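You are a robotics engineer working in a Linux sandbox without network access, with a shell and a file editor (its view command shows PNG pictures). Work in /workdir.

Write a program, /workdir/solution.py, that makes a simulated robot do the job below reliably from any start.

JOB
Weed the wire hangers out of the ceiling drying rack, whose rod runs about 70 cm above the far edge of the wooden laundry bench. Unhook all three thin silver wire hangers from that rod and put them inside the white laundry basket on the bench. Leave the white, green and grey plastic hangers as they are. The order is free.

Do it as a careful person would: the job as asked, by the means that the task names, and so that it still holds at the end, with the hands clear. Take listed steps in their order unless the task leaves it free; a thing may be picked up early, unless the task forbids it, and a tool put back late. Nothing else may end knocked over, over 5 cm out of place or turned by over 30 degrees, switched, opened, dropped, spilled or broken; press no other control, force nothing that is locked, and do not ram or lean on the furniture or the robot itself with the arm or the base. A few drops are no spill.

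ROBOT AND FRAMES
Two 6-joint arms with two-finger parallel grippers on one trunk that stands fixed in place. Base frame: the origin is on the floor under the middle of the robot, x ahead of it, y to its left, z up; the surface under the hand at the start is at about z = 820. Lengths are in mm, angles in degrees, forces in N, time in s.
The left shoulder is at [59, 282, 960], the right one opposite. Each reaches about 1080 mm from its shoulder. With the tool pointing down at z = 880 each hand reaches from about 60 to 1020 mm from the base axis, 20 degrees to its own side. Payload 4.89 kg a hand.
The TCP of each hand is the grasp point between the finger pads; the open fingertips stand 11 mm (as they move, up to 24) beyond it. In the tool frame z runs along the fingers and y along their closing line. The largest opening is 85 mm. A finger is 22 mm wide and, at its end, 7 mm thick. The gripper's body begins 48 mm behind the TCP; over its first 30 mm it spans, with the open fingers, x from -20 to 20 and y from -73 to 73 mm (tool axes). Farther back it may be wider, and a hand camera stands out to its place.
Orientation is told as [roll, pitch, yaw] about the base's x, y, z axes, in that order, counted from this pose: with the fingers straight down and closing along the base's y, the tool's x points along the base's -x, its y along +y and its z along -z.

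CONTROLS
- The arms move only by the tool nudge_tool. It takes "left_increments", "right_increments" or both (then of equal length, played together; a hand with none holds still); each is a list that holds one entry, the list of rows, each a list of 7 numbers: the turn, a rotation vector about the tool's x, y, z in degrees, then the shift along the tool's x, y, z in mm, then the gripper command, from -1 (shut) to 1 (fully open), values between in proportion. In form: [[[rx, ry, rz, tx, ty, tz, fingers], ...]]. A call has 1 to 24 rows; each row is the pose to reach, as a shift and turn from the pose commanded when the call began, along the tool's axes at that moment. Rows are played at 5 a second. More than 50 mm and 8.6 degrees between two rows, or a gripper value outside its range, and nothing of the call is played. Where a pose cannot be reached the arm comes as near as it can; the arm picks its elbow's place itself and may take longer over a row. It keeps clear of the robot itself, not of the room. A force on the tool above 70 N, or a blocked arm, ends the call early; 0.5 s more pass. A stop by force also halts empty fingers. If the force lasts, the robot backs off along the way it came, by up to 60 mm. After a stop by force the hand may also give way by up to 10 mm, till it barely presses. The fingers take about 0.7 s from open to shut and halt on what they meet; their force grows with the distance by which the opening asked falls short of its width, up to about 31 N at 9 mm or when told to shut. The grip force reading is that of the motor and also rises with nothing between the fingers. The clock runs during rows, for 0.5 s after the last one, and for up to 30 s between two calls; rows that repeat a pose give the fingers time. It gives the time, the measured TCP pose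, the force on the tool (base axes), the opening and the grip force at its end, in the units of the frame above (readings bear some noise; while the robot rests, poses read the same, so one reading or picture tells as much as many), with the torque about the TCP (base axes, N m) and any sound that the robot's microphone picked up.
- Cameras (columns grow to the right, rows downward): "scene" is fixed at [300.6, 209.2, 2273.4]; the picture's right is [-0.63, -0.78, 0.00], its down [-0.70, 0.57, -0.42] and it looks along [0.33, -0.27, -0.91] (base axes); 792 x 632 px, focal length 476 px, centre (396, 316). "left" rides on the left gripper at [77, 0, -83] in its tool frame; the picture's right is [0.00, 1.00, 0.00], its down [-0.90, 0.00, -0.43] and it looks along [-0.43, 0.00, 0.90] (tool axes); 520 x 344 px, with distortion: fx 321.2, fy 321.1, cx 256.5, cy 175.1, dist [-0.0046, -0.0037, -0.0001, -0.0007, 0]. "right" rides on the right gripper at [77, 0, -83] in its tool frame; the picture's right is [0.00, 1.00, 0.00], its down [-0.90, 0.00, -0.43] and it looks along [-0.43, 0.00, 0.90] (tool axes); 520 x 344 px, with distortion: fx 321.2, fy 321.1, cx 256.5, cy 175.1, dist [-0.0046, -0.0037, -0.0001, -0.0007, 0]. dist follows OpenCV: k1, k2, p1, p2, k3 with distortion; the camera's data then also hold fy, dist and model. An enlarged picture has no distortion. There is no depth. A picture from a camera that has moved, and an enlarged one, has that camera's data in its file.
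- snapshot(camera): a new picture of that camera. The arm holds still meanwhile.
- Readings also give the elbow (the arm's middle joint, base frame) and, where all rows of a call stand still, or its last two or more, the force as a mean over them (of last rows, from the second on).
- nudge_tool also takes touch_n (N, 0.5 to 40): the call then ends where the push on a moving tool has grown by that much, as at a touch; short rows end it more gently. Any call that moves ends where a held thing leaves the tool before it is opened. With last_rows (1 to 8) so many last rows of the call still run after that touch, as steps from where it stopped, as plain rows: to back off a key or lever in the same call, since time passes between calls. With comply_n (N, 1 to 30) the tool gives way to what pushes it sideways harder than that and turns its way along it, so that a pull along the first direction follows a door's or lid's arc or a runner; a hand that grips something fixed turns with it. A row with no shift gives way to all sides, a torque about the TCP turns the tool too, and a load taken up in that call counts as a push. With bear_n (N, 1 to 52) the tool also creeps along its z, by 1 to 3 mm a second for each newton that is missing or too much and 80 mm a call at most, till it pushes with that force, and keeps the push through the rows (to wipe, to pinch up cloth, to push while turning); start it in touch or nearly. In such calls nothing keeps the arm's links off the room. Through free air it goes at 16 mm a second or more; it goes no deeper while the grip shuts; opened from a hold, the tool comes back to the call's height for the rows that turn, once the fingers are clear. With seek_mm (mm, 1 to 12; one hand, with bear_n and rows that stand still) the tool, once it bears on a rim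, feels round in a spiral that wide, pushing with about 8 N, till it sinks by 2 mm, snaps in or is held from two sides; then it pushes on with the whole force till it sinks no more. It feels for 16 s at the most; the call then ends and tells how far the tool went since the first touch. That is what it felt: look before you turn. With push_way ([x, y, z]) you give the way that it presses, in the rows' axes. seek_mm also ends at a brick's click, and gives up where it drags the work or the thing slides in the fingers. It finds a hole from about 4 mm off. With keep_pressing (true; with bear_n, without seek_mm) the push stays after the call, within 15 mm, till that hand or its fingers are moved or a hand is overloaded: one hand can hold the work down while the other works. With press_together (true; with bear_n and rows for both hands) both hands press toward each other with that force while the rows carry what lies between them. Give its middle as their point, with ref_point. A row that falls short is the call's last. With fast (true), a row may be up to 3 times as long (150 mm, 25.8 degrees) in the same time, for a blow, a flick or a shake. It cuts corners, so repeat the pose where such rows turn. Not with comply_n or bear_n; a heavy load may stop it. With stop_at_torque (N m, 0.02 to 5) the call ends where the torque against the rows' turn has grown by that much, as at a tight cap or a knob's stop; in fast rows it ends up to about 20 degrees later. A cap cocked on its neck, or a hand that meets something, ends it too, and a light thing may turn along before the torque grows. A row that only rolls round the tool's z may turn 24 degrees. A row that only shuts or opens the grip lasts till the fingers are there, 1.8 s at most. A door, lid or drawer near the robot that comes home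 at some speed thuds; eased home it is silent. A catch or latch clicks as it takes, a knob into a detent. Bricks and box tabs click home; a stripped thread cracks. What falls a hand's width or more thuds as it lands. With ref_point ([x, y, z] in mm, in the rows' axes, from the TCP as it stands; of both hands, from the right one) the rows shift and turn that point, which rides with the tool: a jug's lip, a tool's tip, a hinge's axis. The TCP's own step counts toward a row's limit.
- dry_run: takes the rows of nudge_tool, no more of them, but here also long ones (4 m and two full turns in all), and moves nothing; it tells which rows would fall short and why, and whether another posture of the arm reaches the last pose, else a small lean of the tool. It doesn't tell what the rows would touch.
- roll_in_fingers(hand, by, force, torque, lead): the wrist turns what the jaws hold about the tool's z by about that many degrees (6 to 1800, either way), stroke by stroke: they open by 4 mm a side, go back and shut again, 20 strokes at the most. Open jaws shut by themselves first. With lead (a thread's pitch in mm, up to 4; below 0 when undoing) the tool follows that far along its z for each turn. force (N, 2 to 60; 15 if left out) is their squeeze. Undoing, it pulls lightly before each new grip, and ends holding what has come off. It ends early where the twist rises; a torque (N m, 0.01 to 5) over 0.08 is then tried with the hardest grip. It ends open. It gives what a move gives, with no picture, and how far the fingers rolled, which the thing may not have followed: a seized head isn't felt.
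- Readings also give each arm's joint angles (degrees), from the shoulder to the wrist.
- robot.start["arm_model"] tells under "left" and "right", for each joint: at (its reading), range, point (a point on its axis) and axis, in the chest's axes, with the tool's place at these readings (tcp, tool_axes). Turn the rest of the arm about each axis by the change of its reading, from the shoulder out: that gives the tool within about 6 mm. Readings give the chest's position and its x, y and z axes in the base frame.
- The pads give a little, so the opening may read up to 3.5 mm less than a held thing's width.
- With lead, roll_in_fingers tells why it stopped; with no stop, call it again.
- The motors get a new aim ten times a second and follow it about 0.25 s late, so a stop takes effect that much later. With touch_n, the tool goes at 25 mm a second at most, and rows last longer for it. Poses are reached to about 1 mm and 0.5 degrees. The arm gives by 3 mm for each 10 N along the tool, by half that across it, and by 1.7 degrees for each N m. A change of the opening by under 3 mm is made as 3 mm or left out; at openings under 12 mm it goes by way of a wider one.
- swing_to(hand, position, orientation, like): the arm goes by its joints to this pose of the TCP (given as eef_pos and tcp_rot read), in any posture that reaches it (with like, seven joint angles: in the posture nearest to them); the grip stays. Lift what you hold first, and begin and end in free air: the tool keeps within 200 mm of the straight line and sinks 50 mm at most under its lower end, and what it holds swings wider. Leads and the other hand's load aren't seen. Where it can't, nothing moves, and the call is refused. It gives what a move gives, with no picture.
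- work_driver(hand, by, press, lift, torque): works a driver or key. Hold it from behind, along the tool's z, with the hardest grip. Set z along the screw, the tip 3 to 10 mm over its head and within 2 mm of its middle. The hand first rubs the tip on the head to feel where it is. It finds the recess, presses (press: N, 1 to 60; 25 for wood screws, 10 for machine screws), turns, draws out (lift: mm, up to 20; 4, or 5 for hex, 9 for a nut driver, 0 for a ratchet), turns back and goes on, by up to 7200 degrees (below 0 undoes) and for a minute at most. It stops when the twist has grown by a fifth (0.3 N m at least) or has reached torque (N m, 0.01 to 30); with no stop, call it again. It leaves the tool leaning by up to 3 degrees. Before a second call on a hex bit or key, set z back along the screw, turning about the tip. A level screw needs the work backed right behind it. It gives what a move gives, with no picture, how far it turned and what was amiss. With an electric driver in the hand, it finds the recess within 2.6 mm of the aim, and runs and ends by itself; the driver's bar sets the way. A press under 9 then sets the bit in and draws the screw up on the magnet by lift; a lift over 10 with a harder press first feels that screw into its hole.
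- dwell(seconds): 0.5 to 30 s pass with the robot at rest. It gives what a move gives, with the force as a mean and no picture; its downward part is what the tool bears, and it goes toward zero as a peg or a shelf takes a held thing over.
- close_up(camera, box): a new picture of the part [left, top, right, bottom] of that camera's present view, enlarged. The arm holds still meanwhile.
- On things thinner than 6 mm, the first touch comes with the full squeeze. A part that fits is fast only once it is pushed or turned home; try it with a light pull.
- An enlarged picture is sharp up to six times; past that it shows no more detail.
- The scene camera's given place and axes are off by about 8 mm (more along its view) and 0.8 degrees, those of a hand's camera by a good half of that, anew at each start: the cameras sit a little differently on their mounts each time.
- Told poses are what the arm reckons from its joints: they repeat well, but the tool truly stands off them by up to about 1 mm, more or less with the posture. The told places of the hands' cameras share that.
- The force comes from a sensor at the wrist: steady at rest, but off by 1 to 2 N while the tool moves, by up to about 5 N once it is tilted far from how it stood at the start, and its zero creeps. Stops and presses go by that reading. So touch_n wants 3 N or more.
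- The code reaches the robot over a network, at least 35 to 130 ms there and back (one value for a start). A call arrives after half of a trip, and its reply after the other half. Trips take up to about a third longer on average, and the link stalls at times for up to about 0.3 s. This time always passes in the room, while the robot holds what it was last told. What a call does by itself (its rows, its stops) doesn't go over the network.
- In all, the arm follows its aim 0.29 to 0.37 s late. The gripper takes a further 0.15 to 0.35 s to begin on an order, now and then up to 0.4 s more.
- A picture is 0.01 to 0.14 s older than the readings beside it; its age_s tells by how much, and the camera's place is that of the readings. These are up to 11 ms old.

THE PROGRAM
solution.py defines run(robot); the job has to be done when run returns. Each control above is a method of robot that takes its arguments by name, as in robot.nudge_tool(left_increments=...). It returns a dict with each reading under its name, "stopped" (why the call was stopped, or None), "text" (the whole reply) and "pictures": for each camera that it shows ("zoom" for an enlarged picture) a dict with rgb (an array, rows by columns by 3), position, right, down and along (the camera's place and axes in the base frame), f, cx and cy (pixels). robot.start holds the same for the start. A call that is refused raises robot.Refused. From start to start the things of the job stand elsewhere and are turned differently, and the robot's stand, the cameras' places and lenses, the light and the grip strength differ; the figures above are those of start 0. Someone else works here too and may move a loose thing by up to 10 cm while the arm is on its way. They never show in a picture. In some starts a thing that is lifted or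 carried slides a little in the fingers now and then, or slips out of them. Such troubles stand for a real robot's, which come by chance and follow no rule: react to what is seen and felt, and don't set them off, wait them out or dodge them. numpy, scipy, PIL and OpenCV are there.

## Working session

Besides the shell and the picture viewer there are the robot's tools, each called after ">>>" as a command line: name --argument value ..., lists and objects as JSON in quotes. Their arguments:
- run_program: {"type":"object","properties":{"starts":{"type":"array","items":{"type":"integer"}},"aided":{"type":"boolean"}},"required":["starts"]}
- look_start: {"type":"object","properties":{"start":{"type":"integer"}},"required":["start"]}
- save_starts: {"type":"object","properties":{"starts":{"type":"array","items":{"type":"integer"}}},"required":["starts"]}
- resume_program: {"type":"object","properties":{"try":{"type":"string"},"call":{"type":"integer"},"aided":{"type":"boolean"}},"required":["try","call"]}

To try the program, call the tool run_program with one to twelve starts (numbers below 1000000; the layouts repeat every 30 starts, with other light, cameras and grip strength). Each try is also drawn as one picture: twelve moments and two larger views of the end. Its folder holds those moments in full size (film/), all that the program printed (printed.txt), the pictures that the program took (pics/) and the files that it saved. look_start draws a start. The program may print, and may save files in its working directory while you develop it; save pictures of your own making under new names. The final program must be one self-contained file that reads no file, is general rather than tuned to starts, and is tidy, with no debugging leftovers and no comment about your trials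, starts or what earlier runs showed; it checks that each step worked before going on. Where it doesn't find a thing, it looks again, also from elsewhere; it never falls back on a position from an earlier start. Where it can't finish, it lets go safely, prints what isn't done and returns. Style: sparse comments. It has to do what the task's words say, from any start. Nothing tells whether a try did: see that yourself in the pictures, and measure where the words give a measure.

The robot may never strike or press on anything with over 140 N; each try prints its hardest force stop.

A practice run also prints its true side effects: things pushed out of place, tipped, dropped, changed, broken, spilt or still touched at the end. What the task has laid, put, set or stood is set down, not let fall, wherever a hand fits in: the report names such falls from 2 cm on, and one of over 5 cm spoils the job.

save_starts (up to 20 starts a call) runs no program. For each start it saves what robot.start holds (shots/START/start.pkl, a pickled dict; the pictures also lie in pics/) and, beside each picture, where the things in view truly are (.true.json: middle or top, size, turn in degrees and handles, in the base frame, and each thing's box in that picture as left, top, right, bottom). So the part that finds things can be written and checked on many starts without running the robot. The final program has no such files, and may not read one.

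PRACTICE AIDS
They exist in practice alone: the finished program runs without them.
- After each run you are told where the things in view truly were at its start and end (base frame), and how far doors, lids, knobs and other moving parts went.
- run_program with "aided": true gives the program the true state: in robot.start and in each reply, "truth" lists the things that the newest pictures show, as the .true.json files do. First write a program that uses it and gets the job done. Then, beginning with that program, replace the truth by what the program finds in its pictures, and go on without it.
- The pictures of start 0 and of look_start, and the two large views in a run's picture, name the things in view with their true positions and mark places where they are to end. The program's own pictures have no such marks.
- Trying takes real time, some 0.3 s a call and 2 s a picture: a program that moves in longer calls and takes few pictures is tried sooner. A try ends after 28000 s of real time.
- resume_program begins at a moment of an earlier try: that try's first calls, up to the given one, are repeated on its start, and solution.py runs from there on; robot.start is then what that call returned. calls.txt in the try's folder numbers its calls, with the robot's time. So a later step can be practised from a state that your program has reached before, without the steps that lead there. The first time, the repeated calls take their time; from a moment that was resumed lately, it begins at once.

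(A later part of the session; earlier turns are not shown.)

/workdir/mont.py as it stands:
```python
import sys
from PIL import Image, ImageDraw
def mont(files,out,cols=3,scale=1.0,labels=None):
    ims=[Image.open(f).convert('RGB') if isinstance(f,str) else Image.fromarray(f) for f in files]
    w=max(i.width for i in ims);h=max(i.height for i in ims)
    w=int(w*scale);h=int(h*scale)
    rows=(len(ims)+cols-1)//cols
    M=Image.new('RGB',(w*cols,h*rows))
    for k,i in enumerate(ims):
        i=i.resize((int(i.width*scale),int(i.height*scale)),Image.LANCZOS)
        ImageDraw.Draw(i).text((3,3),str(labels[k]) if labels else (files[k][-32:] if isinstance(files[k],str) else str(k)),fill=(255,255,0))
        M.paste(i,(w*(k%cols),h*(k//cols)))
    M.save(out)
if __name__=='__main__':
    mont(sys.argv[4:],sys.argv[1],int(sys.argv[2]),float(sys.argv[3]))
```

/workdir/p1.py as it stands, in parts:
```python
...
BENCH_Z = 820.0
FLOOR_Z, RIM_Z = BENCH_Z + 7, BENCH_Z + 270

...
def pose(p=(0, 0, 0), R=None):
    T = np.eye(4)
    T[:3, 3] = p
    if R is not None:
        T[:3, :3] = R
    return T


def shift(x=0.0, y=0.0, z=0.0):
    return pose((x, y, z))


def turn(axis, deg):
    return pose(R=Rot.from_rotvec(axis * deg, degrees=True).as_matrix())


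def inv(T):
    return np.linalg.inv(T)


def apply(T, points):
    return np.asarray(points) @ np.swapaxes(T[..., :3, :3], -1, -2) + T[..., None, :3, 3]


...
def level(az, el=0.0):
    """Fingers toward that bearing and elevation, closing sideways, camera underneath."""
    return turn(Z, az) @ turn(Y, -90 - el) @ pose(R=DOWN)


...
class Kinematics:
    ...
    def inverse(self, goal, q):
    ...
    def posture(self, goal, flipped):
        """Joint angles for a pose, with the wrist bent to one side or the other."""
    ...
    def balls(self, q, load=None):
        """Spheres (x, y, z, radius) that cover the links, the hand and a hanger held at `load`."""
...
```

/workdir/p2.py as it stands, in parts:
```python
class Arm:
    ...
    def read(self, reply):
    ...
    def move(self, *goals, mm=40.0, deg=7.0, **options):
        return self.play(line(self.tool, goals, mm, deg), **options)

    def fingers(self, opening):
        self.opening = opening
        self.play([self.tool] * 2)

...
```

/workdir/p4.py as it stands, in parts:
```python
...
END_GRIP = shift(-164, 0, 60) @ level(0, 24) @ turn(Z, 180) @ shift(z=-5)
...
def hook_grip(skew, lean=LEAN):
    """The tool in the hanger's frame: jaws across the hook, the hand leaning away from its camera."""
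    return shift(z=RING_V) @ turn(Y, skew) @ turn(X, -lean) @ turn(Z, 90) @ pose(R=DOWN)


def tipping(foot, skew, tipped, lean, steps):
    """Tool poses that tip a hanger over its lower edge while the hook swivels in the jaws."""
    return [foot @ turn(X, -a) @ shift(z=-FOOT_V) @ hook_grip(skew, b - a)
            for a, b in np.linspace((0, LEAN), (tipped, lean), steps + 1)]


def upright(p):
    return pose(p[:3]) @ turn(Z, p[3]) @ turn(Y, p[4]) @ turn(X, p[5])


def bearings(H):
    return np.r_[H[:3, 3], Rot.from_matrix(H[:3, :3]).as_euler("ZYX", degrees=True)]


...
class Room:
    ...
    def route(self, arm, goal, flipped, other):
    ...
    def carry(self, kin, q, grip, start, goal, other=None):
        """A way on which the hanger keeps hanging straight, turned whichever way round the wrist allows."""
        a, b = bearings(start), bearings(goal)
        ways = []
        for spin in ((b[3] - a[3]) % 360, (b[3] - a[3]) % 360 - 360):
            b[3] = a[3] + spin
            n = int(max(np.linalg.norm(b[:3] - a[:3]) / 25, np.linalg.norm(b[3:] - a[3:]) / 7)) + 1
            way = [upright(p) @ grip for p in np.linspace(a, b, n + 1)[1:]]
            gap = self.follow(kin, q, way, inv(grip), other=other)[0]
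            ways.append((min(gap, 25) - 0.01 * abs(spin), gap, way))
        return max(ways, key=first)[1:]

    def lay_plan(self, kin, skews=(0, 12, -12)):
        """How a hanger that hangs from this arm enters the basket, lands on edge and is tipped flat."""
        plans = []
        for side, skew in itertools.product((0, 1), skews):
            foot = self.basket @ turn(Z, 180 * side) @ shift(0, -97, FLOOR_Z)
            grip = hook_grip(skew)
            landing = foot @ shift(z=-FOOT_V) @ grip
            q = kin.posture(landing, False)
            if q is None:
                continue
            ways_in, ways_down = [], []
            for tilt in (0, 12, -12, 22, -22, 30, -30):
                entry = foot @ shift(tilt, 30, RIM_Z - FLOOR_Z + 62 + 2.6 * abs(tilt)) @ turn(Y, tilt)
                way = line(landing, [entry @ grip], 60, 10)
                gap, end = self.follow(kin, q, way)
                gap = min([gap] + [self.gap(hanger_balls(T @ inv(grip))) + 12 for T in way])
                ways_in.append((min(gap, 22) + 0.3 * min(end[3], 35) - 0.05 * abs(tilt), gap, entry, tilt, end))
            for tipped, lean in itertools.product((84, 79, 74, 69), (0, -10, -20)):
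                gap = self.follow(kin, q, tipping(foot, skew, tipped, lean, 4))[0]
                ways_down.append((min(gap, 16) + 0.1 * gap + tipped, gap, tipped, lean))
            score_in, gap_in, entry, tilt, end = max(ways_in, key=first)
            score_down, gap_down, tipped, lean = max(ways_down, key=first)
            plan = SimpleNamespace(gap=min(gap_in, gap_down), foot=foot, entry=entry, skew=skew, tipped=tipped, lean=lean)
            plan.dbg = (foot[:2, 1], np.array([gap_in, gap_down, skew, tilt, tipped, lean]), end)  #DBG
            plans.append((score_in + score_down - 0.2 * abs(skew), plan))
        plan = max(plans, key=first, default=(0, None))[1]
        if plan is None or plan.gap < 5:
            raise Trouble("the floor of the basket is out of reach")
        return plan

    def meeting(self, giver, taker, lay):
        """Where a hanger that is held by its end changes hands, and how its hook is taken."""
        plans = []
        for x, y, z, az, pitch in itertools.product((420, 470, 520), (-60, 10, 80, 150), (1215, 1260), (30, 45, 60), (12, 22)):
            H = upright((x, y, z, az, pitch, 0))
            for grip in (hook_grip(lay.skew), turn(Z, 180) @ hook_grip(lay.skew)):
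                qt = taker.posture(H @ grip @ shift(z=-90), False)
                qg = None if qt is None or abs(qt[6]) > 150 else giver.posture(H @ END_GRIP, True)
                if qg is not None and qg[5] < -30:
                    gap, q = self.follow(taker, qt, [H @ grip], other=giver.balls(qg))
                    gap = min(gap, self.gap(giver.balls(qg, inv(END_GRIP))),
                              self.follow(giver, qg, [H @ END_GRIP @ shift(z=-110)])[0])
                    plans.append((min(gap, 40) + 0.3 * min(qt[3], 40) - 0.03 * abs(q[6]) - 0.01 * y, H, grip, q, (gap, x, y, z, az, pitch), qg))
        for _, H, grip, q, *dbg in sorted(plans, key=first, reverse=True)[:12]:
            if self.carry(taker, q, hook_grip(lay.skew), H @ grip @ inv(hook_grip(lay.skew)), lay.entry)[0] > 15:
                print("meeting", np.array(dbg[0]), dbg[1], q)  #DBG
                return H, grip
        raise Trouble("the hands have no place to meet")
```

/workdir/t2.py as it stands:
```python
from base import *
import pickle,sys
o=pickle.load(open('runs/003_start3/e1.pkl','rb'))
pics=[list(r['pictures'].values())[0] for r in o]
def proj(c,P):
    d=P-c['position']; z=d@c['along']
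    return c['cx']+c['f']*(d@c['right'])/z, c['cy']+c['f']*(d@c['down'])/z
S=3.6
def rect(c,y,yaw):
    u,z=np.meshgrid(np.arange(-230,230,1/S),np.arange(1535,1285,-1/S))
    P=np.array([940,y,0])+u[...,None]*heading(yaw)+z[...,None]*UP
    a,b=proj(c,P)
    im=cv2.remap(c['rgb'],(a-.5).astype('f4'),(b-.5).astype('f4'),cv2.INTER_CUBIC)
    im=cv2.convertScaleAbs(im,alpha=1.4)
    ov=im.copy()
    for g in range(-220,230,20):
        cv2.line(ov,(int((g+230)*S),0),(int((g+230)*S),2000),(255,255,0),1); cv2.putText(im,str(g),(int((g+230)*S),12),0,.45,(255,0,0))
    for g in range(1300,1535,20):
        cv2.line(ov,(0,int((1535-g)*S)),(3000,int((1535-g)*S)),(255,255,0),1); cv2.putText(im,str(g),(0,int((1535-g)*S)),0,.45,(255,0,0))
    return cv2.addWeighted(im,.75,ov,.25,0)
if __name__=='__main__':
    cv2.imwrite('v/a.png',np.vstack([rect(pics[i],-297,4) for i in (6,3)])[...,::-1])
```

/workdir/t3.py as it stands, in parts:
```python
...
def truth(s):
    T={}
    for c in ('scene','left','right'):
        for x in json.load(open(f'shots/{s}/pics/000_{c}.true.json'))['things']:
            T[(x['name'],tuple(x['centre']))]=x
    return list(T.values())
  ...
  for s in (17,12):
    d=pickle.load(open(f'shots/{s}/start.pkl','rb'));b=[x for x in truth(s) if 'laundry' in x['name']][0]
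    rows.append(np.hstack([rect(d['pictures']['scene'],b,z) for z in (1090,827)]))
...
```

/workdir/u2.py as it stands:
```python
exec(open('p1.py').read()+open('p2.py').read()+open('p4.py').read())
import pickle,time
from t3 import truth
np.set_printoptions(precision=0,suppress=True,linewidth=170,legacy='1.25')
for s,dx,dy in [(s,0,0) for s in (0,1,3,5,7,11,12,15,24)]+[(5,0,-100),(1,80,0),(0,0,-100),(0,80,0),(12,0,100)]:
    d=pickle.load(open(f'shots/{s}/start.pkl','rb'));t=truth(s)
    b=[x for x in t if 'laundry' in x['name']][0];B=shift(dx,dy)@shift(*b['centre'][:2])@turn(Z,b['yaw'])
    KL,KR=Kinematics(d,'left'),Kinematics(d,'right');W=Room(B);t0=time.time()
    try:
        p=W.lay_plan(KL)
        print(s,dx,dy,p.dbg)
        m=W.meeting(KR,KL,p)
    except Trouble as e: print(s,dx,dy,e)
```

```bash
cd /workdir && python3 - <<'EOF'
s=open('/workdir/p4.py').read()
s=s.replace('''            n = int(max(np.linalg.norm(b[:3] - a[:3]) / 25, np.linalg.norm(b[3:] - a[3:]) / 7)) + 1
            way = [upright(p) @ grip for p in np.linspace(a, b, n + 1)[1:]]
''','''            spun = np.r_[a[:3], b[3], 0, 0]
            way = [upright(p) @ grip for s, e in ((a, spun), (spun, b))
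                   for p in np.linspace(s, e, int(np.linalg.norm((e - s) / np.repeat([30, 7], 3))) + 2)[1:]]
''')
s=s.replace("plan = SimpleNamespace(gap=min(gap_in, gap_down), foot=foot, entry=entry, skew=skew, tipped=tipped, lean=lean)","plan = SimpleNamespace(gap=min(gap_in, gap_down), foot=foot, entry=entry, wrist=end[6], skew=skew,\n                                   tipped=tipped, lean=lean)")
s=s.replace("- 0.03 * abs(q[6]) - 0.01 * y","- 0.03 * abs(q[6] - lay.wrist) - 0.01 * y")
open('/workdir/p4.py','w').write(s)
EOF
python3 u2.py | grep -v array
```

```text
meeting [ 113.  420.  150. 1215.   45.   12.] [ 48. -19.   0. 110.  13. -93.  -1.] [  4.  -7.   0.  65.  64.  69. 142.]
1 0 0 the hands have no place to meet
meeting [ 117.  420.  150. 1215.   45.   12.] [ 48. -19.   0. 110.  13. -93.  -1.] [  4.  -7.   0.  65.  64.  69. 142.]
meeting [  73.  420.  150. 1215.   45.   12.] [ 48. -19.   0. 110.  13. -93.  -1.] [  4.  -7.   0.  65.  64.  69. 142.]
meeting [  85.  420.  150. 1215.   45.   12.] [ 48. -19.   0. 110.  13. -93.  -1.] [  4.  -7.   0.  65.  64.  69. 142.]
11 0 0 the hands have no place to meet
meeting [  77.  420.   80. 1215.   45.   12.] [ 35. -30.   0. 116.   8. -81.   2.] [ 14.  -3.   0.  62.  69.  71. 152.]
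meeting [ 100.  420.  150. 1215.   45.   12.] [ 48. -19.   0. 110.  13. -93.  -1.] [  4.  -7.   0.  65.  64.  69. 142.]
meeting [  54.  420.  150. 1215.   45.   12.] [ 48. -19.   0. 110.  13. -93.  -1.] [  4.  -7.   0.  65.  64.  69. 142.]
meeting [  73.  420.  150. 1215.   45.   12.] [ 48. -19.   0. 110.  13. -93.  -1.] [  4.  -7.   0.  65.  64.  69. 142.]
1 80 0 the floor of the basket is out of reach
0 0 -100 the hands have no place to meet
0 80 0 the hands have no place to meet
meeting [  77.  420.   80. 1215.   45.   12.] [ 35. -30.   0. 116.   8. -81.   2.] [ 14.  -3.   0.  62.  69.  71. 152.]
```

```bash
cd /workdir && cat > e6.py <<'EOF'

def tr(tag,r): print('   ',tag,r['time_s'],[(x['centre'],x['yaw'],x['tilt'],x['foot_top_z']) for x in r['truth'] if x['name']=='wire hanger' and x['centre'][0]<900])
def zoom(robot,P,half):
    c=robot.start['pictures']['scene']
    d=np.array(P)-c['position']; z=d@c['along']
    u,v=c['cx']+c['f']*(d@c['right'])/z, c['cy']+c['f']*(d@c['down'])/z
    h=c['f']*half/z
    return robot.close_up(camera='scene',box=[int(max(0,u-h*1.25)),int(max(0,v-h)),int(min(792,u+h*1.25)),int(min(632,v+h))])
def run(robot):
    np.set_printoptions(precision=1,suppress=True)
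    R,L=Arm(robot,'right'),Arm(robot,'left')
    t=robot.start['truth']
    b=[x for x in t if 'laundry' in x['name']][0];W=Room(shift(*b['centre'][:2])@turn(Z,b['yaw']))
    hs=sorted([x for x in t if x['name']=='wire hanger'],key=lambda x:x['centre'][1])
    lay=W.lay_plan(L.kin); M,G=W.meeting(R.kin,L.kin,lay)
    wait=shift(0,90,0)@M@G@shift(z=-110)
    for h in hs:
        L.opening=85
        L.move(*W.route(L,wait,False,R.balls()))
        az=(h['yaw']+90)%180-90; s=1 if abs(h['yaw'])<90 else -1
        H=shift(*h['centre'][:2],1326)@turn(Z,az); E=END_GRIP
        R.opening=20
        R.move(*W.route(R,H@shift(-160)@E,True,L.balls()))
        R.move(H@E@shift(z=-70))
        R.move(H@E,mm=15)
        R.fingers(0)
        print('force',R.last['right_gripper_force'])
        R.move(*[H@shift(s*u,0,v)@E for u,v in [(0,14),(0,17),(4,25),(11,32),(24,44),(40,44),(47,27)]],mm=7)
        R.move(H@shift(s*47,0,-42)@E,mm=15)
        low=H@shift(-320,-20,-120)@turn(Y,12)
        R.move(H@shift(-50,0,-45)@E,H@shift(-170,-20,-60)@E,low@E,mm=25)
        R.load=inv(E)
        R.move(*W.route(R,M@E,True,L.balls()),mm=30,deg=6)
        tr('meet',robot.snapshot(camera='left')); print('      expected',apply(M,[(0,0,83)]))
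        L.move(M@G@shift(z=-90))
        robot.snapshot(camera='left')
        L.move(M@G,mm=20)
        robot.snapshot(camera='left')
        L.fingers(0); print('width',L.width,L.last['left_gripper_force'],L.force)
        R.fingers(30); R.load=None
        R.move(M@E@shift(z=-110))
        R.move(*W.route(R,upright((560,-430,1330,0,0,0))@E,True,L.balls()))
        g=hook_grip(lay.skew); L.load=inv(g)
        tr('taken',robot.snapshot(camera='left')); print('      expected',apply(L.tool@L.load,[(0,0,83)]))
        gap,way=W.carry(L.kin,L.q,g,L.tool@L.load,lay.entry,R.balls()); print('carry',gap)
        L.move(*way)
        tr('entry',robot.snapshot(camera='left')); print('      expected',apply(L.tool@L.load,[(0,0,83)]))
        arc=tipping(lay.foot,lay.skew,lay.tipped,lay.lean,24)
        L.move(shift(z=20)@arc[0],mm=30,deg=5)
        L.move(shift(z=-10)@arc[0],mm=2,touch_n=3)
        dz=L.tool[2,3]-arc[0][2,3];print('touch',dz)
        arc=[shift(z=dz)@T for T in arc]
        L.move(*arc[:13]); print(L.force)
        tr('half',zoom(robot,W.basket[:3,3]+[0,0,900],300))
        L.move(*arc[13:]); print(L.force)
        tr('flat',zoom(robot,W.basket[:3,3]+[0,0,900],300)); print('      expected',apply(lay.foot@turn(X,-lay.tipped),[(0,0,110)]))
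        L.fingers(70); L.load=None
        tr('let go',robot.snapshot(camera='left'))
        L.move(L.tool@shift(z=-60),lay.entry@g@shift(z=100))
EOF
cat p1.py p2.py p4.py e6.py > solution.py
```

```text
(no output)
```

>>> run_program --starts '[38,13]' --aided true

```text
start 38: the program crashed; ended at 38 s after 12 calls; force stops 0; side effects: wire hanger is still touched; picture: runs/009_start38/film.png
truly, at the start (base frame, mm): wire hanger middle [940.0, -297.0, 1409.0], turned 4.0 degrees; laundry basket middle [380.0, -213.0, 955.0], turned -90.0 degrees; wire hanger middle [940.0, -211.0, 1409.0], turned 163.0 degrees; wire hanger middle [940.0, -141.0, 1409.0], turned -17.0 degrees; plastic hanger middle [940.0, 289.0, 1410.0], turned -176.0 degrees
truly, at the end (base frame, mm): wire hanger middle [433.0, 162.0, 1299.0], turned 45.0 degrees; laundry basket middle [380.0, -213.0, 955.0], turned -90.0 degrees; wire hanger middle [940.0, -211.0, 1409.0], turned 163.0 degrees; wire hanger middle [940.0, -141.0, 1409.0], turned -17.0 degrees
truly, parts that move: right rack extension slides from -190 (shut) to 120 (open) mm: 0 at the start, 0 to 0 on the way, 0 at the end; rack link turns from -92 (shut) to 92 (open) degrees: 0 at the start, 0 to 0 on the way, 0 at the end
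meeting [  99.9  420.   150.  1215.    45.    12. ] [ 48.  -18.8   0.  110.   13.2 -93.   -0.6] [  3.8  -7.3   0.   64.7  63.7  69.4 141.8]
force 29.2
Traceback (most recent call last):
  File "solution.py", line 407, in run
    tr('meet',robot.snapshot(camera='left')); print('      expected',apply(M,[(0,0,83)]))
    ~~^^^^^^^^^^^^^^^^^^^^^^^^^^^^^^^^^^^^^^
  File "solution.py", line 375, in tr
    def tr(tag,r): print('   ',tag,r['time_s'],[(x['centre'],x['yaw'],x['tilt'],x['foot_top_z']) for x in r['truth'] if x['name']=='wire hanger' and x['centre'][0]<900])
                                   ~^^^^^^^^^^
KeyError: 'time_s'

start 13: the program crashed; ended at 37 s after 12 calls; force stops 0; side effects: wire hanger is still touched; picture: runs/009_start13/film.png
truly, at the start (base frame, mm): wire hanger middle [940.0, -297.0, 1409.0], turned 4.0 degrees; laundry basket middle [380.0, -176.0, 955.0], turned -90.0 degrees; wire hanger middle [940.0, -210.0, 1409.0], turned 163.0 degrees; wire hanger middle [940.0, -141.0, 1409.0], turned -17.0 degrees; plastic hanger middle [940.0, 289.0, 1410.0], turned -175.0 degrees
truly, at the end (base frame, mm): wire hanger middle [434.0, 164.0, 1282.0], turned 45.0 degrees; laundry basket middle [380.0, -176.0, 955.0], turned -90.0 degrees; wire hanger middle [940.0, -210.0, 1409.0], turned 163.0 degrees; wire hanger middle [940.0, -141.0, 1409.0], turned -17.0 degrees
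truly, parts that move: right rack extension slides from -190 (shut) to 120 (open) mm: 0 at the start, 0 to 0 on the way, 0 at the end; sock clip turns from 0 (shut) to 30 (open) degrees: -0 at the start, -0 to -0 on the way, -0 at the end; sock clip turns from 0 (shut) to 30 (open) degrees: -0 at the start, -0 to -0 on the way, -0 at the end; sock clip turns from 0 (shut) to 30 (open) degrees: -0 at the start, -0 to -0 on the way, -0 at the end
meeting [ 107.6  420.   150.  1215.    45.    12. ] [ 48.  -18.9   0.  110.   13.2 -93.   -0.6] [  3.8  -7.4   0.   64.8  63.7  69.4 141.9]
force 33.9
Traceback (most recent call last):
  File "solution.py", line 407, in run
    tr('meet',robot.snapshot(camera='left')); print('      expected',apply(M,[(0,0,83)]))
    ~~^^^^^^^^^^^^^^^^^^^^^^^^^^^^^^^^^^^^^^
  File "solution.py", line 375, in tr
    def tr(tag,r): print('   ',tag,r['time_s'],[(x['centre'],x['yaw'],x['tilt'],x['foot_top_z']) for x in r['truth'] if x['name']=='wire hanger' and x['centre'][0]<900])
                                   ~^^^^^^^^^^
KeyError: 'time_s'
```

```bash
cd /workdir && sed -i "s/tag,r\['time_s'\],/tag,/" e6.py && cat p1.py p2.py p4.py e6.py > solution.py
```

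```text
(no output)
```

>>> run_program --starts '[38,3]' --aided true

```text
start 38: the program crashed; ended at 45 s after 19 calls; force stops 0; side effects: wire hanger is still touched; picture: runs/010_start38/film.png
truly, at the start (base frame, mm): wire hanger middle [940.0, -297.0, 1409.0], turned 4.0 degrees; laundry basket middle [380.0, -213.0, 955.0], turned -90.0 degrees; wire hanger middle [940.0, -211.0, 1409.0], turned 163.0 degrees; wire hanger middle [940.0, -141.0, 1409.0], turned -17.0 degrees; plastic hanger middle [940.0, 289.0, 1410.0], turned -176.0 degrees
truly, at the end (base frame, mm): wire hanger middle [429.0, 159.0, 1289.0], turned 45.0 degrees; laundry basket middle [380.0, -213.0, 955.0], turned -90.0 degrees; wire hanger middle [940.0, -211.0, 1409.0], turned 163.0 degrees; wire hanger middle [940.0, -141.0, 1409.0], turned -17.0 degrees
truly, parts that move: right rack extension slides from -190 (shut) to 120 (open) mm: 0 at the start, 0 to 0 on the way, 0 at the end; rack link turns from -92 (shut) to 92 (open) degrees: 0 at the start, 0 to 0 on the way, 0 at the end
meeting [  99.9  420.   150.  1215.    45.    12. ] [ 48.  -18.8   0.  110.   13.2 -93.   -0.6] [  3.8  -7.3   0.   64.7  63.7  69.4 141.8]
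force 29.1
    meet [([432.0, 163.0, 1289.0], 45.0, 14, [1131.0, 1446.0])]
      expected [[ 432.2  162.2 1296.2]]
width 53.2 32.6 [5.1 5.1 1. ]
Traceback (most recent call last):
  File "solution.py", line 415, in run
    R.move(*W.route(R,upright((560,-430,1330,0,0,0))@E,True,L.balls()))
            ~~~~~~~^^^^^^^^^^^^^^^^^^^^^^^^^^^^^^^^^^^^^^^^^^^^^^^^^^^
  File "solution.py", line 288, in route
    raise Trouble(f"the {arm.side} hand cannot reach its goal")
<run_path>.Trouble: the right hand cannot reach its goal

start 3: the program crashed; ended at 47 s after 19 calls; force stops 0; side effects: wire hanger is still touched; picture: runs/010_start3/film.png
truly, at the start (base frame, mm): wire hanger middle [940.0, -297.0, 1409.0], turned 4.0 degrees; laundry basket middle [380.0, -149.0, 955.0], turned -90.0 degrees; wire hanger middle [940.0, -210.0, 1409.0], turned 163.0 degrees; wire hanger middle [940.0, -141.0, 1409.0], turned -17.0 degrees; peg jaw middle [615.0, -391.0, 825.0], turned to -0.0 degrees (shut 0.0, open 16.0); clothes peg middle [609.0, -397.0, 825.0], turned -15.0 degrees; plastic hanger middle [940.0, 289.0, 1410.0], turned -175.0 degrees; clothes peg middle [692.0, -350.0, 825.0], turned -70.0 degrees
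truly, at the end (base frame, mm): wire hanger middle [434.0, 161.0, 1299.0], turned 45.0 degrees; laundry basket middle [380.0, -149.0, 955.0], turned -90.0 degrees; wire hanger middle [940.0, -210.0, 1409.0], turned 163.0 degrees; wire hanger middle [940.0, -141.0, 1409.0], turned -17.0 degrees
truly, parts that move: peg jaw turns from 0 (shut) to 16 (open) degrees: -0 at the start, -0 to -0 on the way, -0 at the end; right rack extension slides from -190 (shut) to 120 (open) mm: 0 at the start, 0 to 0 on the way, 0 at the end; sock clip turns from 0 (shut) to 30 (open) degrees: -0 at the start, -0 to -0 on the way, -0 at the end; sock clip turns from 0 (shut) to 30 (open) degrees: -0 at the start, -0 to -0 on the way, -0 at the end; sock clip turns from 0 (shut) to 30 (open) degrees: -0 at the start, -0 to -0 on the way, -0 at the end; rack link turns from -92 (shut) to 92 (open) degrees: 0 at the start, 0 to 0 on the way, 0 at the end
meeting [ 116.8  420.   150.  1215.    45.    12. ] [ 48.  -18.8   0.  110.   13.2 -93.   -0.6] [  3.8  -7.4   0.   64.8  63.7  69.4 141.9]
force 28.1
    meet [([434.0, 162.0, 1300.0], 45.0, 12, [1150.0, 1450.0])]
      expected [[ 432.2  162.2 1296.2]]
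width 53.2 31.6 [0.5 0.4 0.9]
Traceback (most recent call last):
  File "solution.py", line 415, in run
    R.move(*W.route(R,upright((560,-430,1330,0,0,0))@E,True,L.balls()))
            ~~~~~~~^^^^^^^^^^^^^^^^^^^^^^^^^^^^^^^^^^^^^^^^^^^^^^^^^^^
  File "solution.py", line 288, in route
    raise Trouble(f"the {arm.side} hand cannot reach its goal")
<run_path>.Trouble: the right hand cannot reach its goal
```

```bash
cd /workdir && sed -i "s/upright((560,-430,1330,0,0,0))/upright((660,-400,1400,-15,0,0))/" e6.py && cat p1.py p2.py p4.py e6.py > solution.py
```

```text
(no output)
```

>>> run_program --starts '[3,21]' --aided true

```text
start 3: the program ran to its end; ended at 253 s after 104 calls; force stops 0; side effects: none; picture: runs/011_start3/film.png
truly, at the start (base frame, mm): wire hanger middle [940.0, -297.0, 1409.0], turned 4.0 degrees; laundry basket middle [380.0, -149.0, 955.0], turned -90.0 degrees; wire hanger middle [940.0, -210.0, 1409.0], turned 163.0 degrees; wire hanger middle [940.0, -141.0, 1409.0], turned -17.0 degrees; peg jaw middle [615.0, -391.0, 825.0], turned to -0.0 degrees (shut 0.0, open 16.0); clothes peg middle [609.0, -397.0, 825.0], turned -15.0 degrees; plastic hanger middle [940.0, 289.0, 1410.0], turned -175.0 degrees; clothes peg middle [692.0, -350.0, 825.0], turned -70.0 degrees
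truly, at the end (base frame, mm): wire hanger middle [358.0, -140.0, 826.0], turned 96.0 degrees; laundry basket middle [380.0, -149.0, 955.0], turned -90.0 degrees; wire hanger middle [364.0, -162.0, 830.0], turned -88.0 degrees; wire hanger middle [374.0, -143.0, 863.0], turned 95.0 degrees
truly, parts that move: peg jaw turns from 0 (shut) to 16 (open) degrees: -0 at the start, -0 to -0 on the way, -0 at the end; right rack extension slides from -190 (shut) to 120 (open) mm: 0 at the start, 0 to 0 on the way, 0 at the end; sock clip turns from 0 (shut) to 30 (open) degrees: -0 at the start, -0 to -0 on the way, -0 at the end; sock clip turns from 0 (shut) to 30 (open) degrees: -0 at the start, -0 to -0 on the way, -0 at the end; sock clip turns from 0 (shut) to 30 (open) degrees: -0 at the start, -0 to -0 on the way, -0 at the end; rack link turns from -92 (shut) to 92 (open) degrees: 0 at the start, 0 to 0 on the way, 0 at the end; peg jaw turns from 0 (shut) to 16 (open) degrees: -0 at the start, -0 to -0 on the way, -0 at the end; peg jaw turns from 0 (shut) to 16 (open) degrees: -0 at the start, -0 to -0 on the way, -0 at the end
]), ([433.0, 162.0, 1295.0], -135.0, 12, [1144.0, 1447.0])]
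      expected [[ 432.1  162.8 1295.7]]
carry 52.73489441780707
    entry [([361.0, -140.0, 826.0], 97.0, 90, [824.0, 828.0]), ([447.0, -150.0, 1234.0], -90.0, 0, [1124.0, 1344.0])]
      expected [[ 446.7 -148.1 1234.2]]
  t 153.9 left [477.5, -149.7, 1017.4] F [-0.9, 0.6, 0.1] w 53.2 31.3 ["stopped in row 15 (left hand): the force on the tool changed by as much as was asked; the commanded pose now lies on the row's line, as far along as the tool got"]
touch -3.6000000000000227
[ 0.6  0.8 -0.3]
    half [([358.0, -140.0, 826.0], 96.0, 90, [824.0, 828.0]), ([403.0, -153.0, 907.0], -95.0, 44, [822.0, 993.0])]
[ 0.5  3.2 12.3]
    flat [([358.0, -140.0, 826.0], 96.0, 90, [824.0, 828.0]), ([365.0, -158.0, 844.0], -97.0, 89, [824.0, 864.0])]
      expected [[ 367.6 -149.   838.5]]
    let go [([358.0, -140.0, 826.0], 96.0, 90, [824.0, 828.0]), ([365.0, -157.0, 830.0], -97.0, 90, [828.0, 832.0])]
force 28.6
    meet [([358.0, -140.0, 826.0], 96.0, 90, [824.0, 828.0]), ([365.0, -157.0, 830.0], -97.0, 90, [828.0, 832.0]), ([432.0, 163.0, 1295.0], 45.0, 13, [1141.0, 1448.0])]
      expected [[ 432.2  162.2 1296.2]]
width 53.2 31.2 [1.  0.4 1. ]
    taken [([358.0, -140.0, 826.0], 96.0, 90, [824.0, 828.0]), ([365.0, -157.0, 830.0], -97.0, 90, [828.0, 832.0]), ([433.0, 161.0, 1296.0], 45.0, 13, [1142.0, 1449.0])]
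      expected [[ 433.9  162.  1295.9]]
carry 51.832114568766414
    entry [([358.0, -140.0, 826.0], 96.0, 90, [824.0, 828.0]), ([365.0, -157.0, 830.0], -97.0, 90, [828.0, 832.0]), ([447.0, -150.0, 1234.0], 90.0, 1, [1123.0, 1346.0])]
      expected [[ 447.5 -148.8 1235. ]]
  t 238.4 left [476.4, -149.1, 1018.8] F [-1.1, 1.1, -1.4] w 53.2 31.2 ["stopped in row 15 (left hand): the force on the tool changed by as much as was asked; the commanded pose now lies on the row's line, as far along as the tool got"]
touch -2.2000000000000455
[ 0.7  0.9 -0.2]
    half [([358.0, -140.0, 826.0], 96.0, 90, [824.0, 828.0]), ([367.0, -161.0, 830.0], -92.0, 90, [828.0, 832.0]), ([403.0, -146.0, 907.0], 94.0, 43, [822.0, 993.0])]
[ 0.2  0.7 12.2]
    flat [([358.0, -140.0, 826.0], 96.0, 90, [824.0, 828.0]), ([365.0, -162.0, 830.0], -88.0, 90, [828.0, 832.0]), ([373.0, -142.0, 857.0], 95.0, 74, [824.0, 889.0])]
      expected [[ 367.6 -149.   838.5]]
    let go [([358.0, -140.0, 826.0], 96.0, 90, [824.0, 828.0]), ([364.0, -162.0, 830.0], -88.0, 90, [828.0, 832.0]), ([374.0, -143.0, 862.0], 95.0, 70, [823.0, 902.0])]

start 21: the program ran to its end; ended at 243 s after 104 calls; force stops 0; side effects: none; picture: runs/011_start21/film.png
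truly, at the start (base frame, mm): wire hanger middle [940.0, -297.0, 1409.0], turned 4.0 degrees; laundry basket middle [380.0, -145.0, 955.0], turned -90.0 degrees; wire hanger middle [940.0, -210.0, 1409.0], turned 163.0 degrees; wire hanger middle [940.0, -141.0, 1409.0], turned -17.0 degrees; peg jaw middle [615.0, -387.0, 825.0], turned to -0.0 degrees (shut 0.0, open 16.0); clothes peg middle [609.0, -393.0, 825.0], turned -15.0 degrees; plastic hanger middle [940.0, 289.0, 1410.0], turned -175.0 degrees; clothes peg middle [692.0, -346.0, 825.0], turned -70.0 degrees
truly, at the end (base frame, mm): wire hanger middle [354.0, -138.0, 826.0], turned 95.0 degrees; laundry basket middle [380.0, -145.0, 955.0], turned -90.0 degrees; wire hanger middle [364.0, -157.0, 830.0], turned -90.0 degrees; wire hanger middle [381.0, -140.0, 861.0], turned 94.0 degrees
truly, parts that move: peg jaw turns from 0 (shut) to 16 (open) degrees: -0 at the start, -0 to -0 on the way, -0 at the end; right rack extension slides from -190 (shut) to 120 (open) mm: 0 at the start, 0 to 0 on the way, 0 at the end; peg jaw turns from 0 (shut) to 16 (open) degrees: -0 at the start, -0 to -0 on the way, -0 at the end; peg jaw turns from 0 (shut) to 16 (open) degrees: -0 at the start, -0 to -0 on the way, -0 at the end; peg jaw turns from 0 (shut) to 16 (open) degrees: -0 at the start, -0 to -0 on the way, -0 at the end; peg jaw turns from 0 (shut) to 16 (open) degrees: -0 at the start, -0 to -0 on the way, -0 at the end; peg jaw turns from 0 (shut) to 16 (open) degrees: -0 at the start, -0 to -0 on the way, -0 at the end; peg jaw turns from 0 (shut) to 16 (open) degrees: -0 at the start, -0 to -0 on the way, -0 at the end
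), ([432.0, 161.0, 1295.0], -135.0, 12, [1142.0, 1448.0])]
      expected [[ 433.3  161.9 1296. ]]
carry 55.77812516228495
    entry [([364.0, -137.0, 826.0], 96.0, 90, [824.0, 828.0]), ([448.0, -145.0, 1233.0], -90.0, 0, [1123.0, 1344.0])]
      expected [[ 447.4 -144.5 1234.8]]
  t 147.8 left [476.5, -145.5, 1019.6] F [-0.6, -0.1, 0.3] w 53.1 30.0 ["stopped in row 13 (left hand): the force on the tool changed by as much as was asked; the commanded pose now lies on the row's line, as far along as the tool got"]
touch -1.3999999999999773
[ 0.7  0.2 -0.2]
    half [([362.0, -137.0, 826.0], 95.0, 90, [824.0, 828.0]), ([403.0, -147.0, 907.0], -94.0, 43, [822.0, 993.0])]
[-0.3 -0.5  3.3]
    flat [([359.0, -137.0, 826.0], 94.0, 90, [824.0, 828.0]), ([365.0, -150.0, 844.0], -94.0, 89, [826.0, 862.0])]
      expected [[ 367.6 -145.   838.5]]
    let go [([359.0, -137.0, 826.0], 94.0, 90, [824.0, 828.0]), ([365.0, -150.0, 830.0], -94.0, 90, [828.0, 832.0])]
force 27.3
    meet [([359.0, -137.0, 826.0], 94.0, 90, [824.0, 828.0]), ([365.0, -150.0, 830.0], -94.0, 90, [828.0, 832.0]), ([432.0, 161.0, 1296.0], 45.0, 12, [1146.0, 1447.0])]
      expected [[ 432.2  162.2 1296.2]]
width 53.1 30.2 [-2.7 -2.1 -1.3]
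    taken [([359.0, -137.0, 826.0], 94.0, 90, [824.0, 828.0]), ([365.0, -150.0, 830.0], -94.0, 90, [828.0, 832.0]), ([433.0, 161.0, 1295.0], 45.0, 13, [1142.0, 1448.0])]
      expected [[ 433.   162.  1296.7]]
carry 54.62289673158051
    entry [([359.0, -137.0, 826.0], 94.0, 90, [824.0, 828.0]), ([365.0, -150.0, 830.0], -94.0, 90, [828.0, 832.0]), ([446.0, -145.0, 1233.0], 90.0, 1, [1121.0, 1345.0])]
      expected [[ 444.8 -145.  1235. ]]
  t 230.8 left [476.9, -144.3, 1023.9] F [0.0, 0.7, -0.6] w 53.1 30.4 ["stopped in row 11 (left hand): the force on the tool changed by as much as was asked; the commanded pose now lies on the row's line, as far along as the tool got"]
touch 2.8999999999999773
[-0.3 -0.2  1. ]
    half [([359.0, -137.0, 826.0], 94.0, 90, [824.0, 828.0]), ([362.0, -155.0, 830.0], -92.0, 90, [828.0, 832.0]), ([401.0, -142.0, 908.0], 95.0, 42, [822.0, 994.0])]
[ 0.9  1.4 19.4]
    flat [([354.0, -138.0, 826.0], 95.0, 90, [824.0, 828.0]), ([364.0, -157.0, 830.0], -90.0, 90, [828.0, 832.0]), ([381.0, -140.0, 862.0], 94.0, 71, [823.0, 900.0])]
      expected [[ 367.6 -145.   838.5]]
    let go [([354.0, -138.0, 826.0], 95.0, 90, [824.0, 828.0]), ([364.0, -157.0, 830.0], -90.0, 90, [828.0, 832.0]), ([381.0, -140.0, 861.0], 94.0, 71, [823.0, 900.0])]
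```

```bash
cd /workdir && head -22 runs/011_start3/printed.txt; ls runs/011_start3/pics | tr '\n' ' '
```

```text
meeting [ 116.8  420.   150.  1215.    45.    12. ] [ 48.  -18.8   0.  110.   13.2 -93.   -0.6] [  3.8  -7.4   0.   64.8  63.7  69.4 141.9]
force 28.3
    meet [([433.0, 162.0, 1294.0], 45.0, 13, [1141.0, 1448.0])]
      expected [[ 432.2  162.2 1296.2]]
width 53.2 31.6 [3.1 2.5 0.9]
    taken [([432.0, 161.0, 1294.0], 45.0, 13, [1140.0, 1448.0])]
      expected [[ 433.5  162.8 1296.9]]
carry 51.91011925395773
    entry [([445.0, -149.0, 1232.0], 89.0, 1, [1120.0, 1344.0])]
      expected [[ 445.3 -148.4 1234.7]]
  t 71.0 left [476.4, -148.8, 1021.1] F [-1.2, 0.5, -0.8] w 53.2 31.7 ["stopped in row 13 (left hand): the force on the tool changed by as much as was asked; the commanded pose now lies on the row's line, as far along as the tool got"]
touch 0.10000000000002274
[ 0.1 -0.1  0.3]
    half [([402.0, -147.0, 908.0], 95.0, 44, [821.0, 994.0])]
[ 0.6 -0.4  1.1]
    flat [([361.0, -139.0, 842.0], 97.0, 88, [823.0, 861.0])]
      expected [[ 367.6 -149.   838.5]]
    let go [([361.0, -140.0, 826.0], 97.0, 90, [824.0, 828.0])]
force 27.7
    meet [([361.0, -140.0, 826.0], 97.0, 90, [824.0, 828.0]), ([432.0, 162.0, 1296.0], -135.0, 12, [1145.0, 1448.0])]
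      expected [[ 432.2  162.2 1296.2]]
width 53.2 32.0 [-0.5  0.2  1.9]
000_left.json 000_left.png 000_right.json 000_right.png 000_scene.json 000_scene.png 018_left.json 018_left.png 020_left.json 020_left.png 022_left.json 022_left.png 029_left.json 029_left.png 035_left.json 035_left.png 041_zoom.json 041_zoom.png 043_zoom.json 043_zoom.png 045_left.json 045_left.png 066_left.json 066_left.png 068_left.json 068_left.png 070_left.json 070_left.png 076_left.json 076_left.png 082_left.json 082_left.png 087_zoom.json 087_zoom.png 089_zoom.json 089_zoom.png 091_left.json 091_left.png 109_left.json 109_left.png 111_left.json 111_left.png 113_left.json 113_left.png 119_left.json 119_left.png 124_left.json 124_left.png 129_zoom.json 129_zoom.png 131_zoom.json 131_zoom.png 133_left.json 133_left.png 
```

View /workdir/runs/011_start3/film.png

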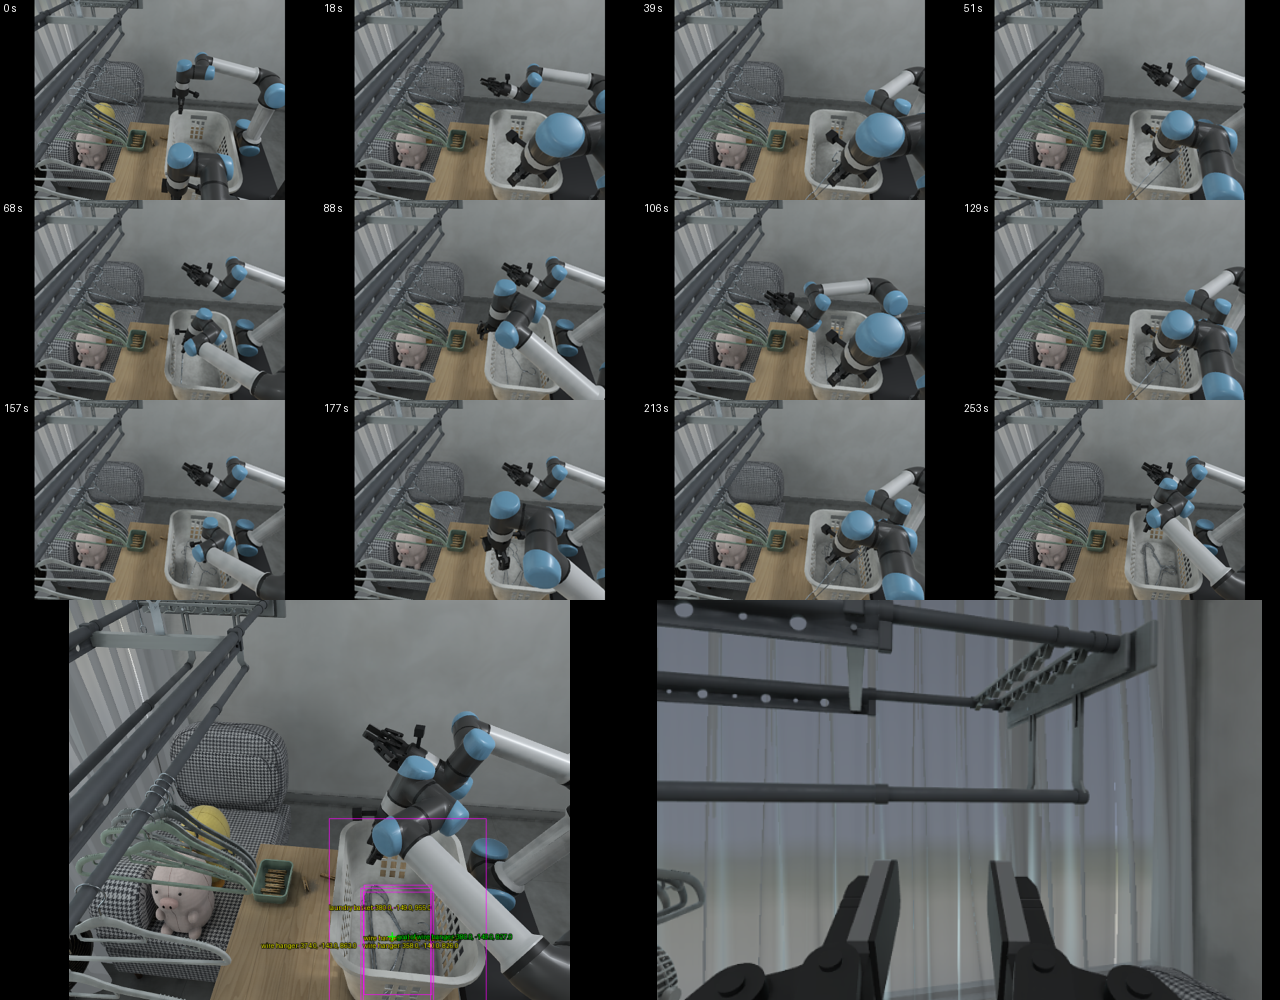

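```bash
cd /workdir/runs/011_start3/pics && python3 ../../../mont.py ../../../v/a.png 3 0.8 018_left.png 020_left.png 022_left.png 029_left.png 035_left.png 045_left.png 091_left.png 124_left.png 133_left.png
```

```text
(no output)
```

View /workdir/v/a.png

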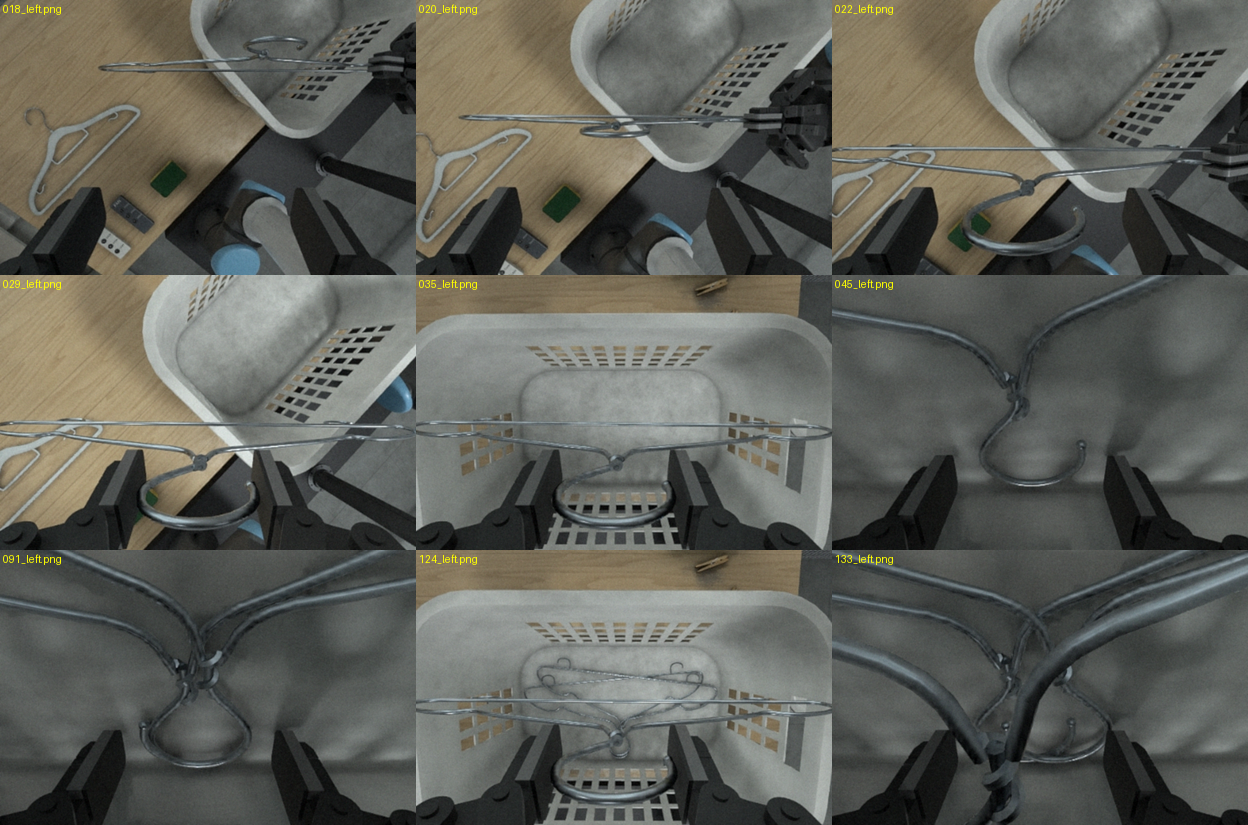

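```bash
cd /workdir && sed -i 's/BENCH_Z + 7,/BENCH_Z + 4,/' p1.py && cat > u3.py <<'EOF'
exec(open('p1.py').read()+open('p2.py').read()+open('p4.py').read())
import pickle,time
from t3 import truth
np.set_printoptions(precision=0,suppress=True,linewidth=170,legacy='1.25')
def looking(eye,target):
    d=np.subtract(target,eye)
    return pose(eye)@level(np.degrees(np.arctan2(d[1],d[0])),np.degrees(np.arctan2(d[2],np.hypot(*d[:2])))+18)@turn(Z,180)@shift(-77,0,83)
for s in (0,1,3,7,11,12,15,24):
    d=pickle.load(open(f'shots/{s}/start.pkl','rb'));t=truth(s)
    b=[x for x in t if 'laundry' in x['name']][0];B=shift(*b['centre'][:2])@turn(Z,b['yaw'])
    KL,KR=Kinematics(d,'left'),Kinematics(d,'right');W=Room(B)
    o=[]
    for eye in [(480,-380,1330),(480,-330,1330),(480,-280,1330),(480,-380,1560),(480,-330,1560),(480,-280,1560),(480,-60,1330),(480,-60,1290),(480,-60,1560)]:
        q=KR.posture(looking(eye,(900,-200,1410)),True)
        o.append(None if q is None else (round(W.gap(KR.balls(q))),round(q[0])))
    print(s,min(x['centre'][1] for x in t if x['name']=='wire hanger'),o)
    if s in(1,11):
        lay=W.lay_plan(KL);g=hook_grip(lay.skew)
        for p in ((420,150,1215,45,12,0),(420,80,1215,45,12,0)):
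          for G in (g,turn(Z,180)@g):
            H=upright(p);q=KL.posture(H@G,False)
            if q is None: continue
            a=bearings(H@G@inv(g));b=bearings(lay.entry);print('  ',a,b,q)
            for spin in ((b[3] - a[3]) % 360, (b[3] - a[3]) % 360 - 360):
                b[3]=a[3]+spin;m=np.r_[a[:3],b[3],0,0];qq=q;out=[]
                for v in np.r_[np.linspace(a,m,10),np.linspace(m,b,6)]:
                    qq=KL.inverse(upright(v)@g,qq)
                    if qq is None: break
                    out.append((round(qq[3]),round(qq[6])))
                print('     ',spin,out)
EOF
python3 u3.py
```

```text
0 -297.0 [(97, -25), (93, -14), (85, -2), (122, -34), (120, -21), (118, -5), (94, 35), (75, 34), (120, 41)]
1 -397.0 [(10, -25), (39, -14), (70, -2), (-12, -34), (21, -21), (61, -5), (74, 35), (72, 34), (74, 41)]
   [ 420.  150. 1215.   45.   12.    0.] [ 425. -391. 1230.   89.   30.    0.] [ -1.  -5.   0.  62.  53.  61. 137.]
      43.999999999999986 [(62, 137), (65, 143), (67, 149), (69, 156), (71, 163), (72, 170)]
      -316.0 [(62, 137), (41, 105), (17, 78)]
   [ 420.  150. 1215. -135.  -12.    0.] [ 425. -391. 1230.   89.   30.    0.] [ 20.  19.   0.  27.  29.  98. -24.]
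      224.0 [(27, -24), (29, -3), (34, 19), (40, 41), (46, 64), (53, 89), (59, 114), (65, 142), (70, 170)]
      -136.0 [(27, -24), (30, -36), (35, -48), (42, -61), (49, -76), (57, -91), (63, -108), (68, -125), (71, -144), (73, -162), (73, -162), (70, -151), (66, -141), (61, -133), (54, -125), (43, -119)]
   [ 420.   80. 1215.   45.   12.    0.] [ 425. -391. 1230.   89.   30.    0.] [  9.  -2.   0.  61.  60.  60. 148.]
      43.999999999999986 [(61, 148), (64, 154), (66, 161), (68, 168)]
      -316.0 [(61, 148), (38, 113)]
3 -297.0 [(31, -25), (59, -14), (90, -2), (8, -34), (41, -21), (82, -5), (94, 35), (93, 34), (117, 41)]
7 -397.0 [(-16, -25), (13, -14), (44, -2), (-40, -34), (-6, -21), (34, -5), (85, 35), (83, 34), (75, 41)]
11 -397.0 [(16, -25), (46, -14), (75, -2), (-8, -34), (27, -21), (65, -5), (92, 35), (77, 34), (104, 41)]
   [ 420.  150. 1215.   45.   12.   -0.] [ 475. -169. 1183.   74.   12.    0.] [  4.  -7.   0.  65.  64.  69. 142.]
      28.999999999999986 [(65, 142), (66, 146), (67, 151), (68, 156), (69, 160), (69, 165), (70, 170)]
      -331.0 [(65, 142), (51, 106), (35, 73), (22, 43), (20, 13), (31, -19), (44, -54), (56, -93), (65, -135)]
   [ 420.  150. 1215. -135.  -12.    0.] [ 475. -169. 1183.   74.   12.    0.] [ 15.  23.   0.  20.  21.  89. -32.]
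      209.0 [(20, -32), (31, -13), (40, 7), (49, 29), (56, 53), (62, 79), (66, 106), (68, 132), (69, 158)]
      -151.0 [(20, -32), (15, -44), (19, -56), (27, -69), (36, -83), (46, -99), (54, -117), (61, -136), (66, -156)]
   [ 420.   80. 1215.   45.   12.   -0.] [ 475. -169. 1183.   74.   12.    0.] [ 14.  -3.   0.  62.  69.  71. 153.]
      28.999999999999986 [(62, 153), (63, 157), (64, 162), (65, 166), (65, 171)]
      -331.0 [(62, 153), (47, 115), (27, 81)]
12 -197.0 [(97, -25), (93, -14), (90, -2), (116, -34), (120, -21), (118, -5), (94, 35), (74, 34), (120, 41)]
15 -297.0 [(-7, -25), (20, -14), (51, -2), (-29, -34), (3, -21), (43, -5), (94, 35), (68, 34), (84, 41)]
24 -297.0 [(-12, -25), (16, -14), (47, -2), (-35, -34), (-2, -21), (39, -5), (54, 35), (22, 34), (54, 41)]
```

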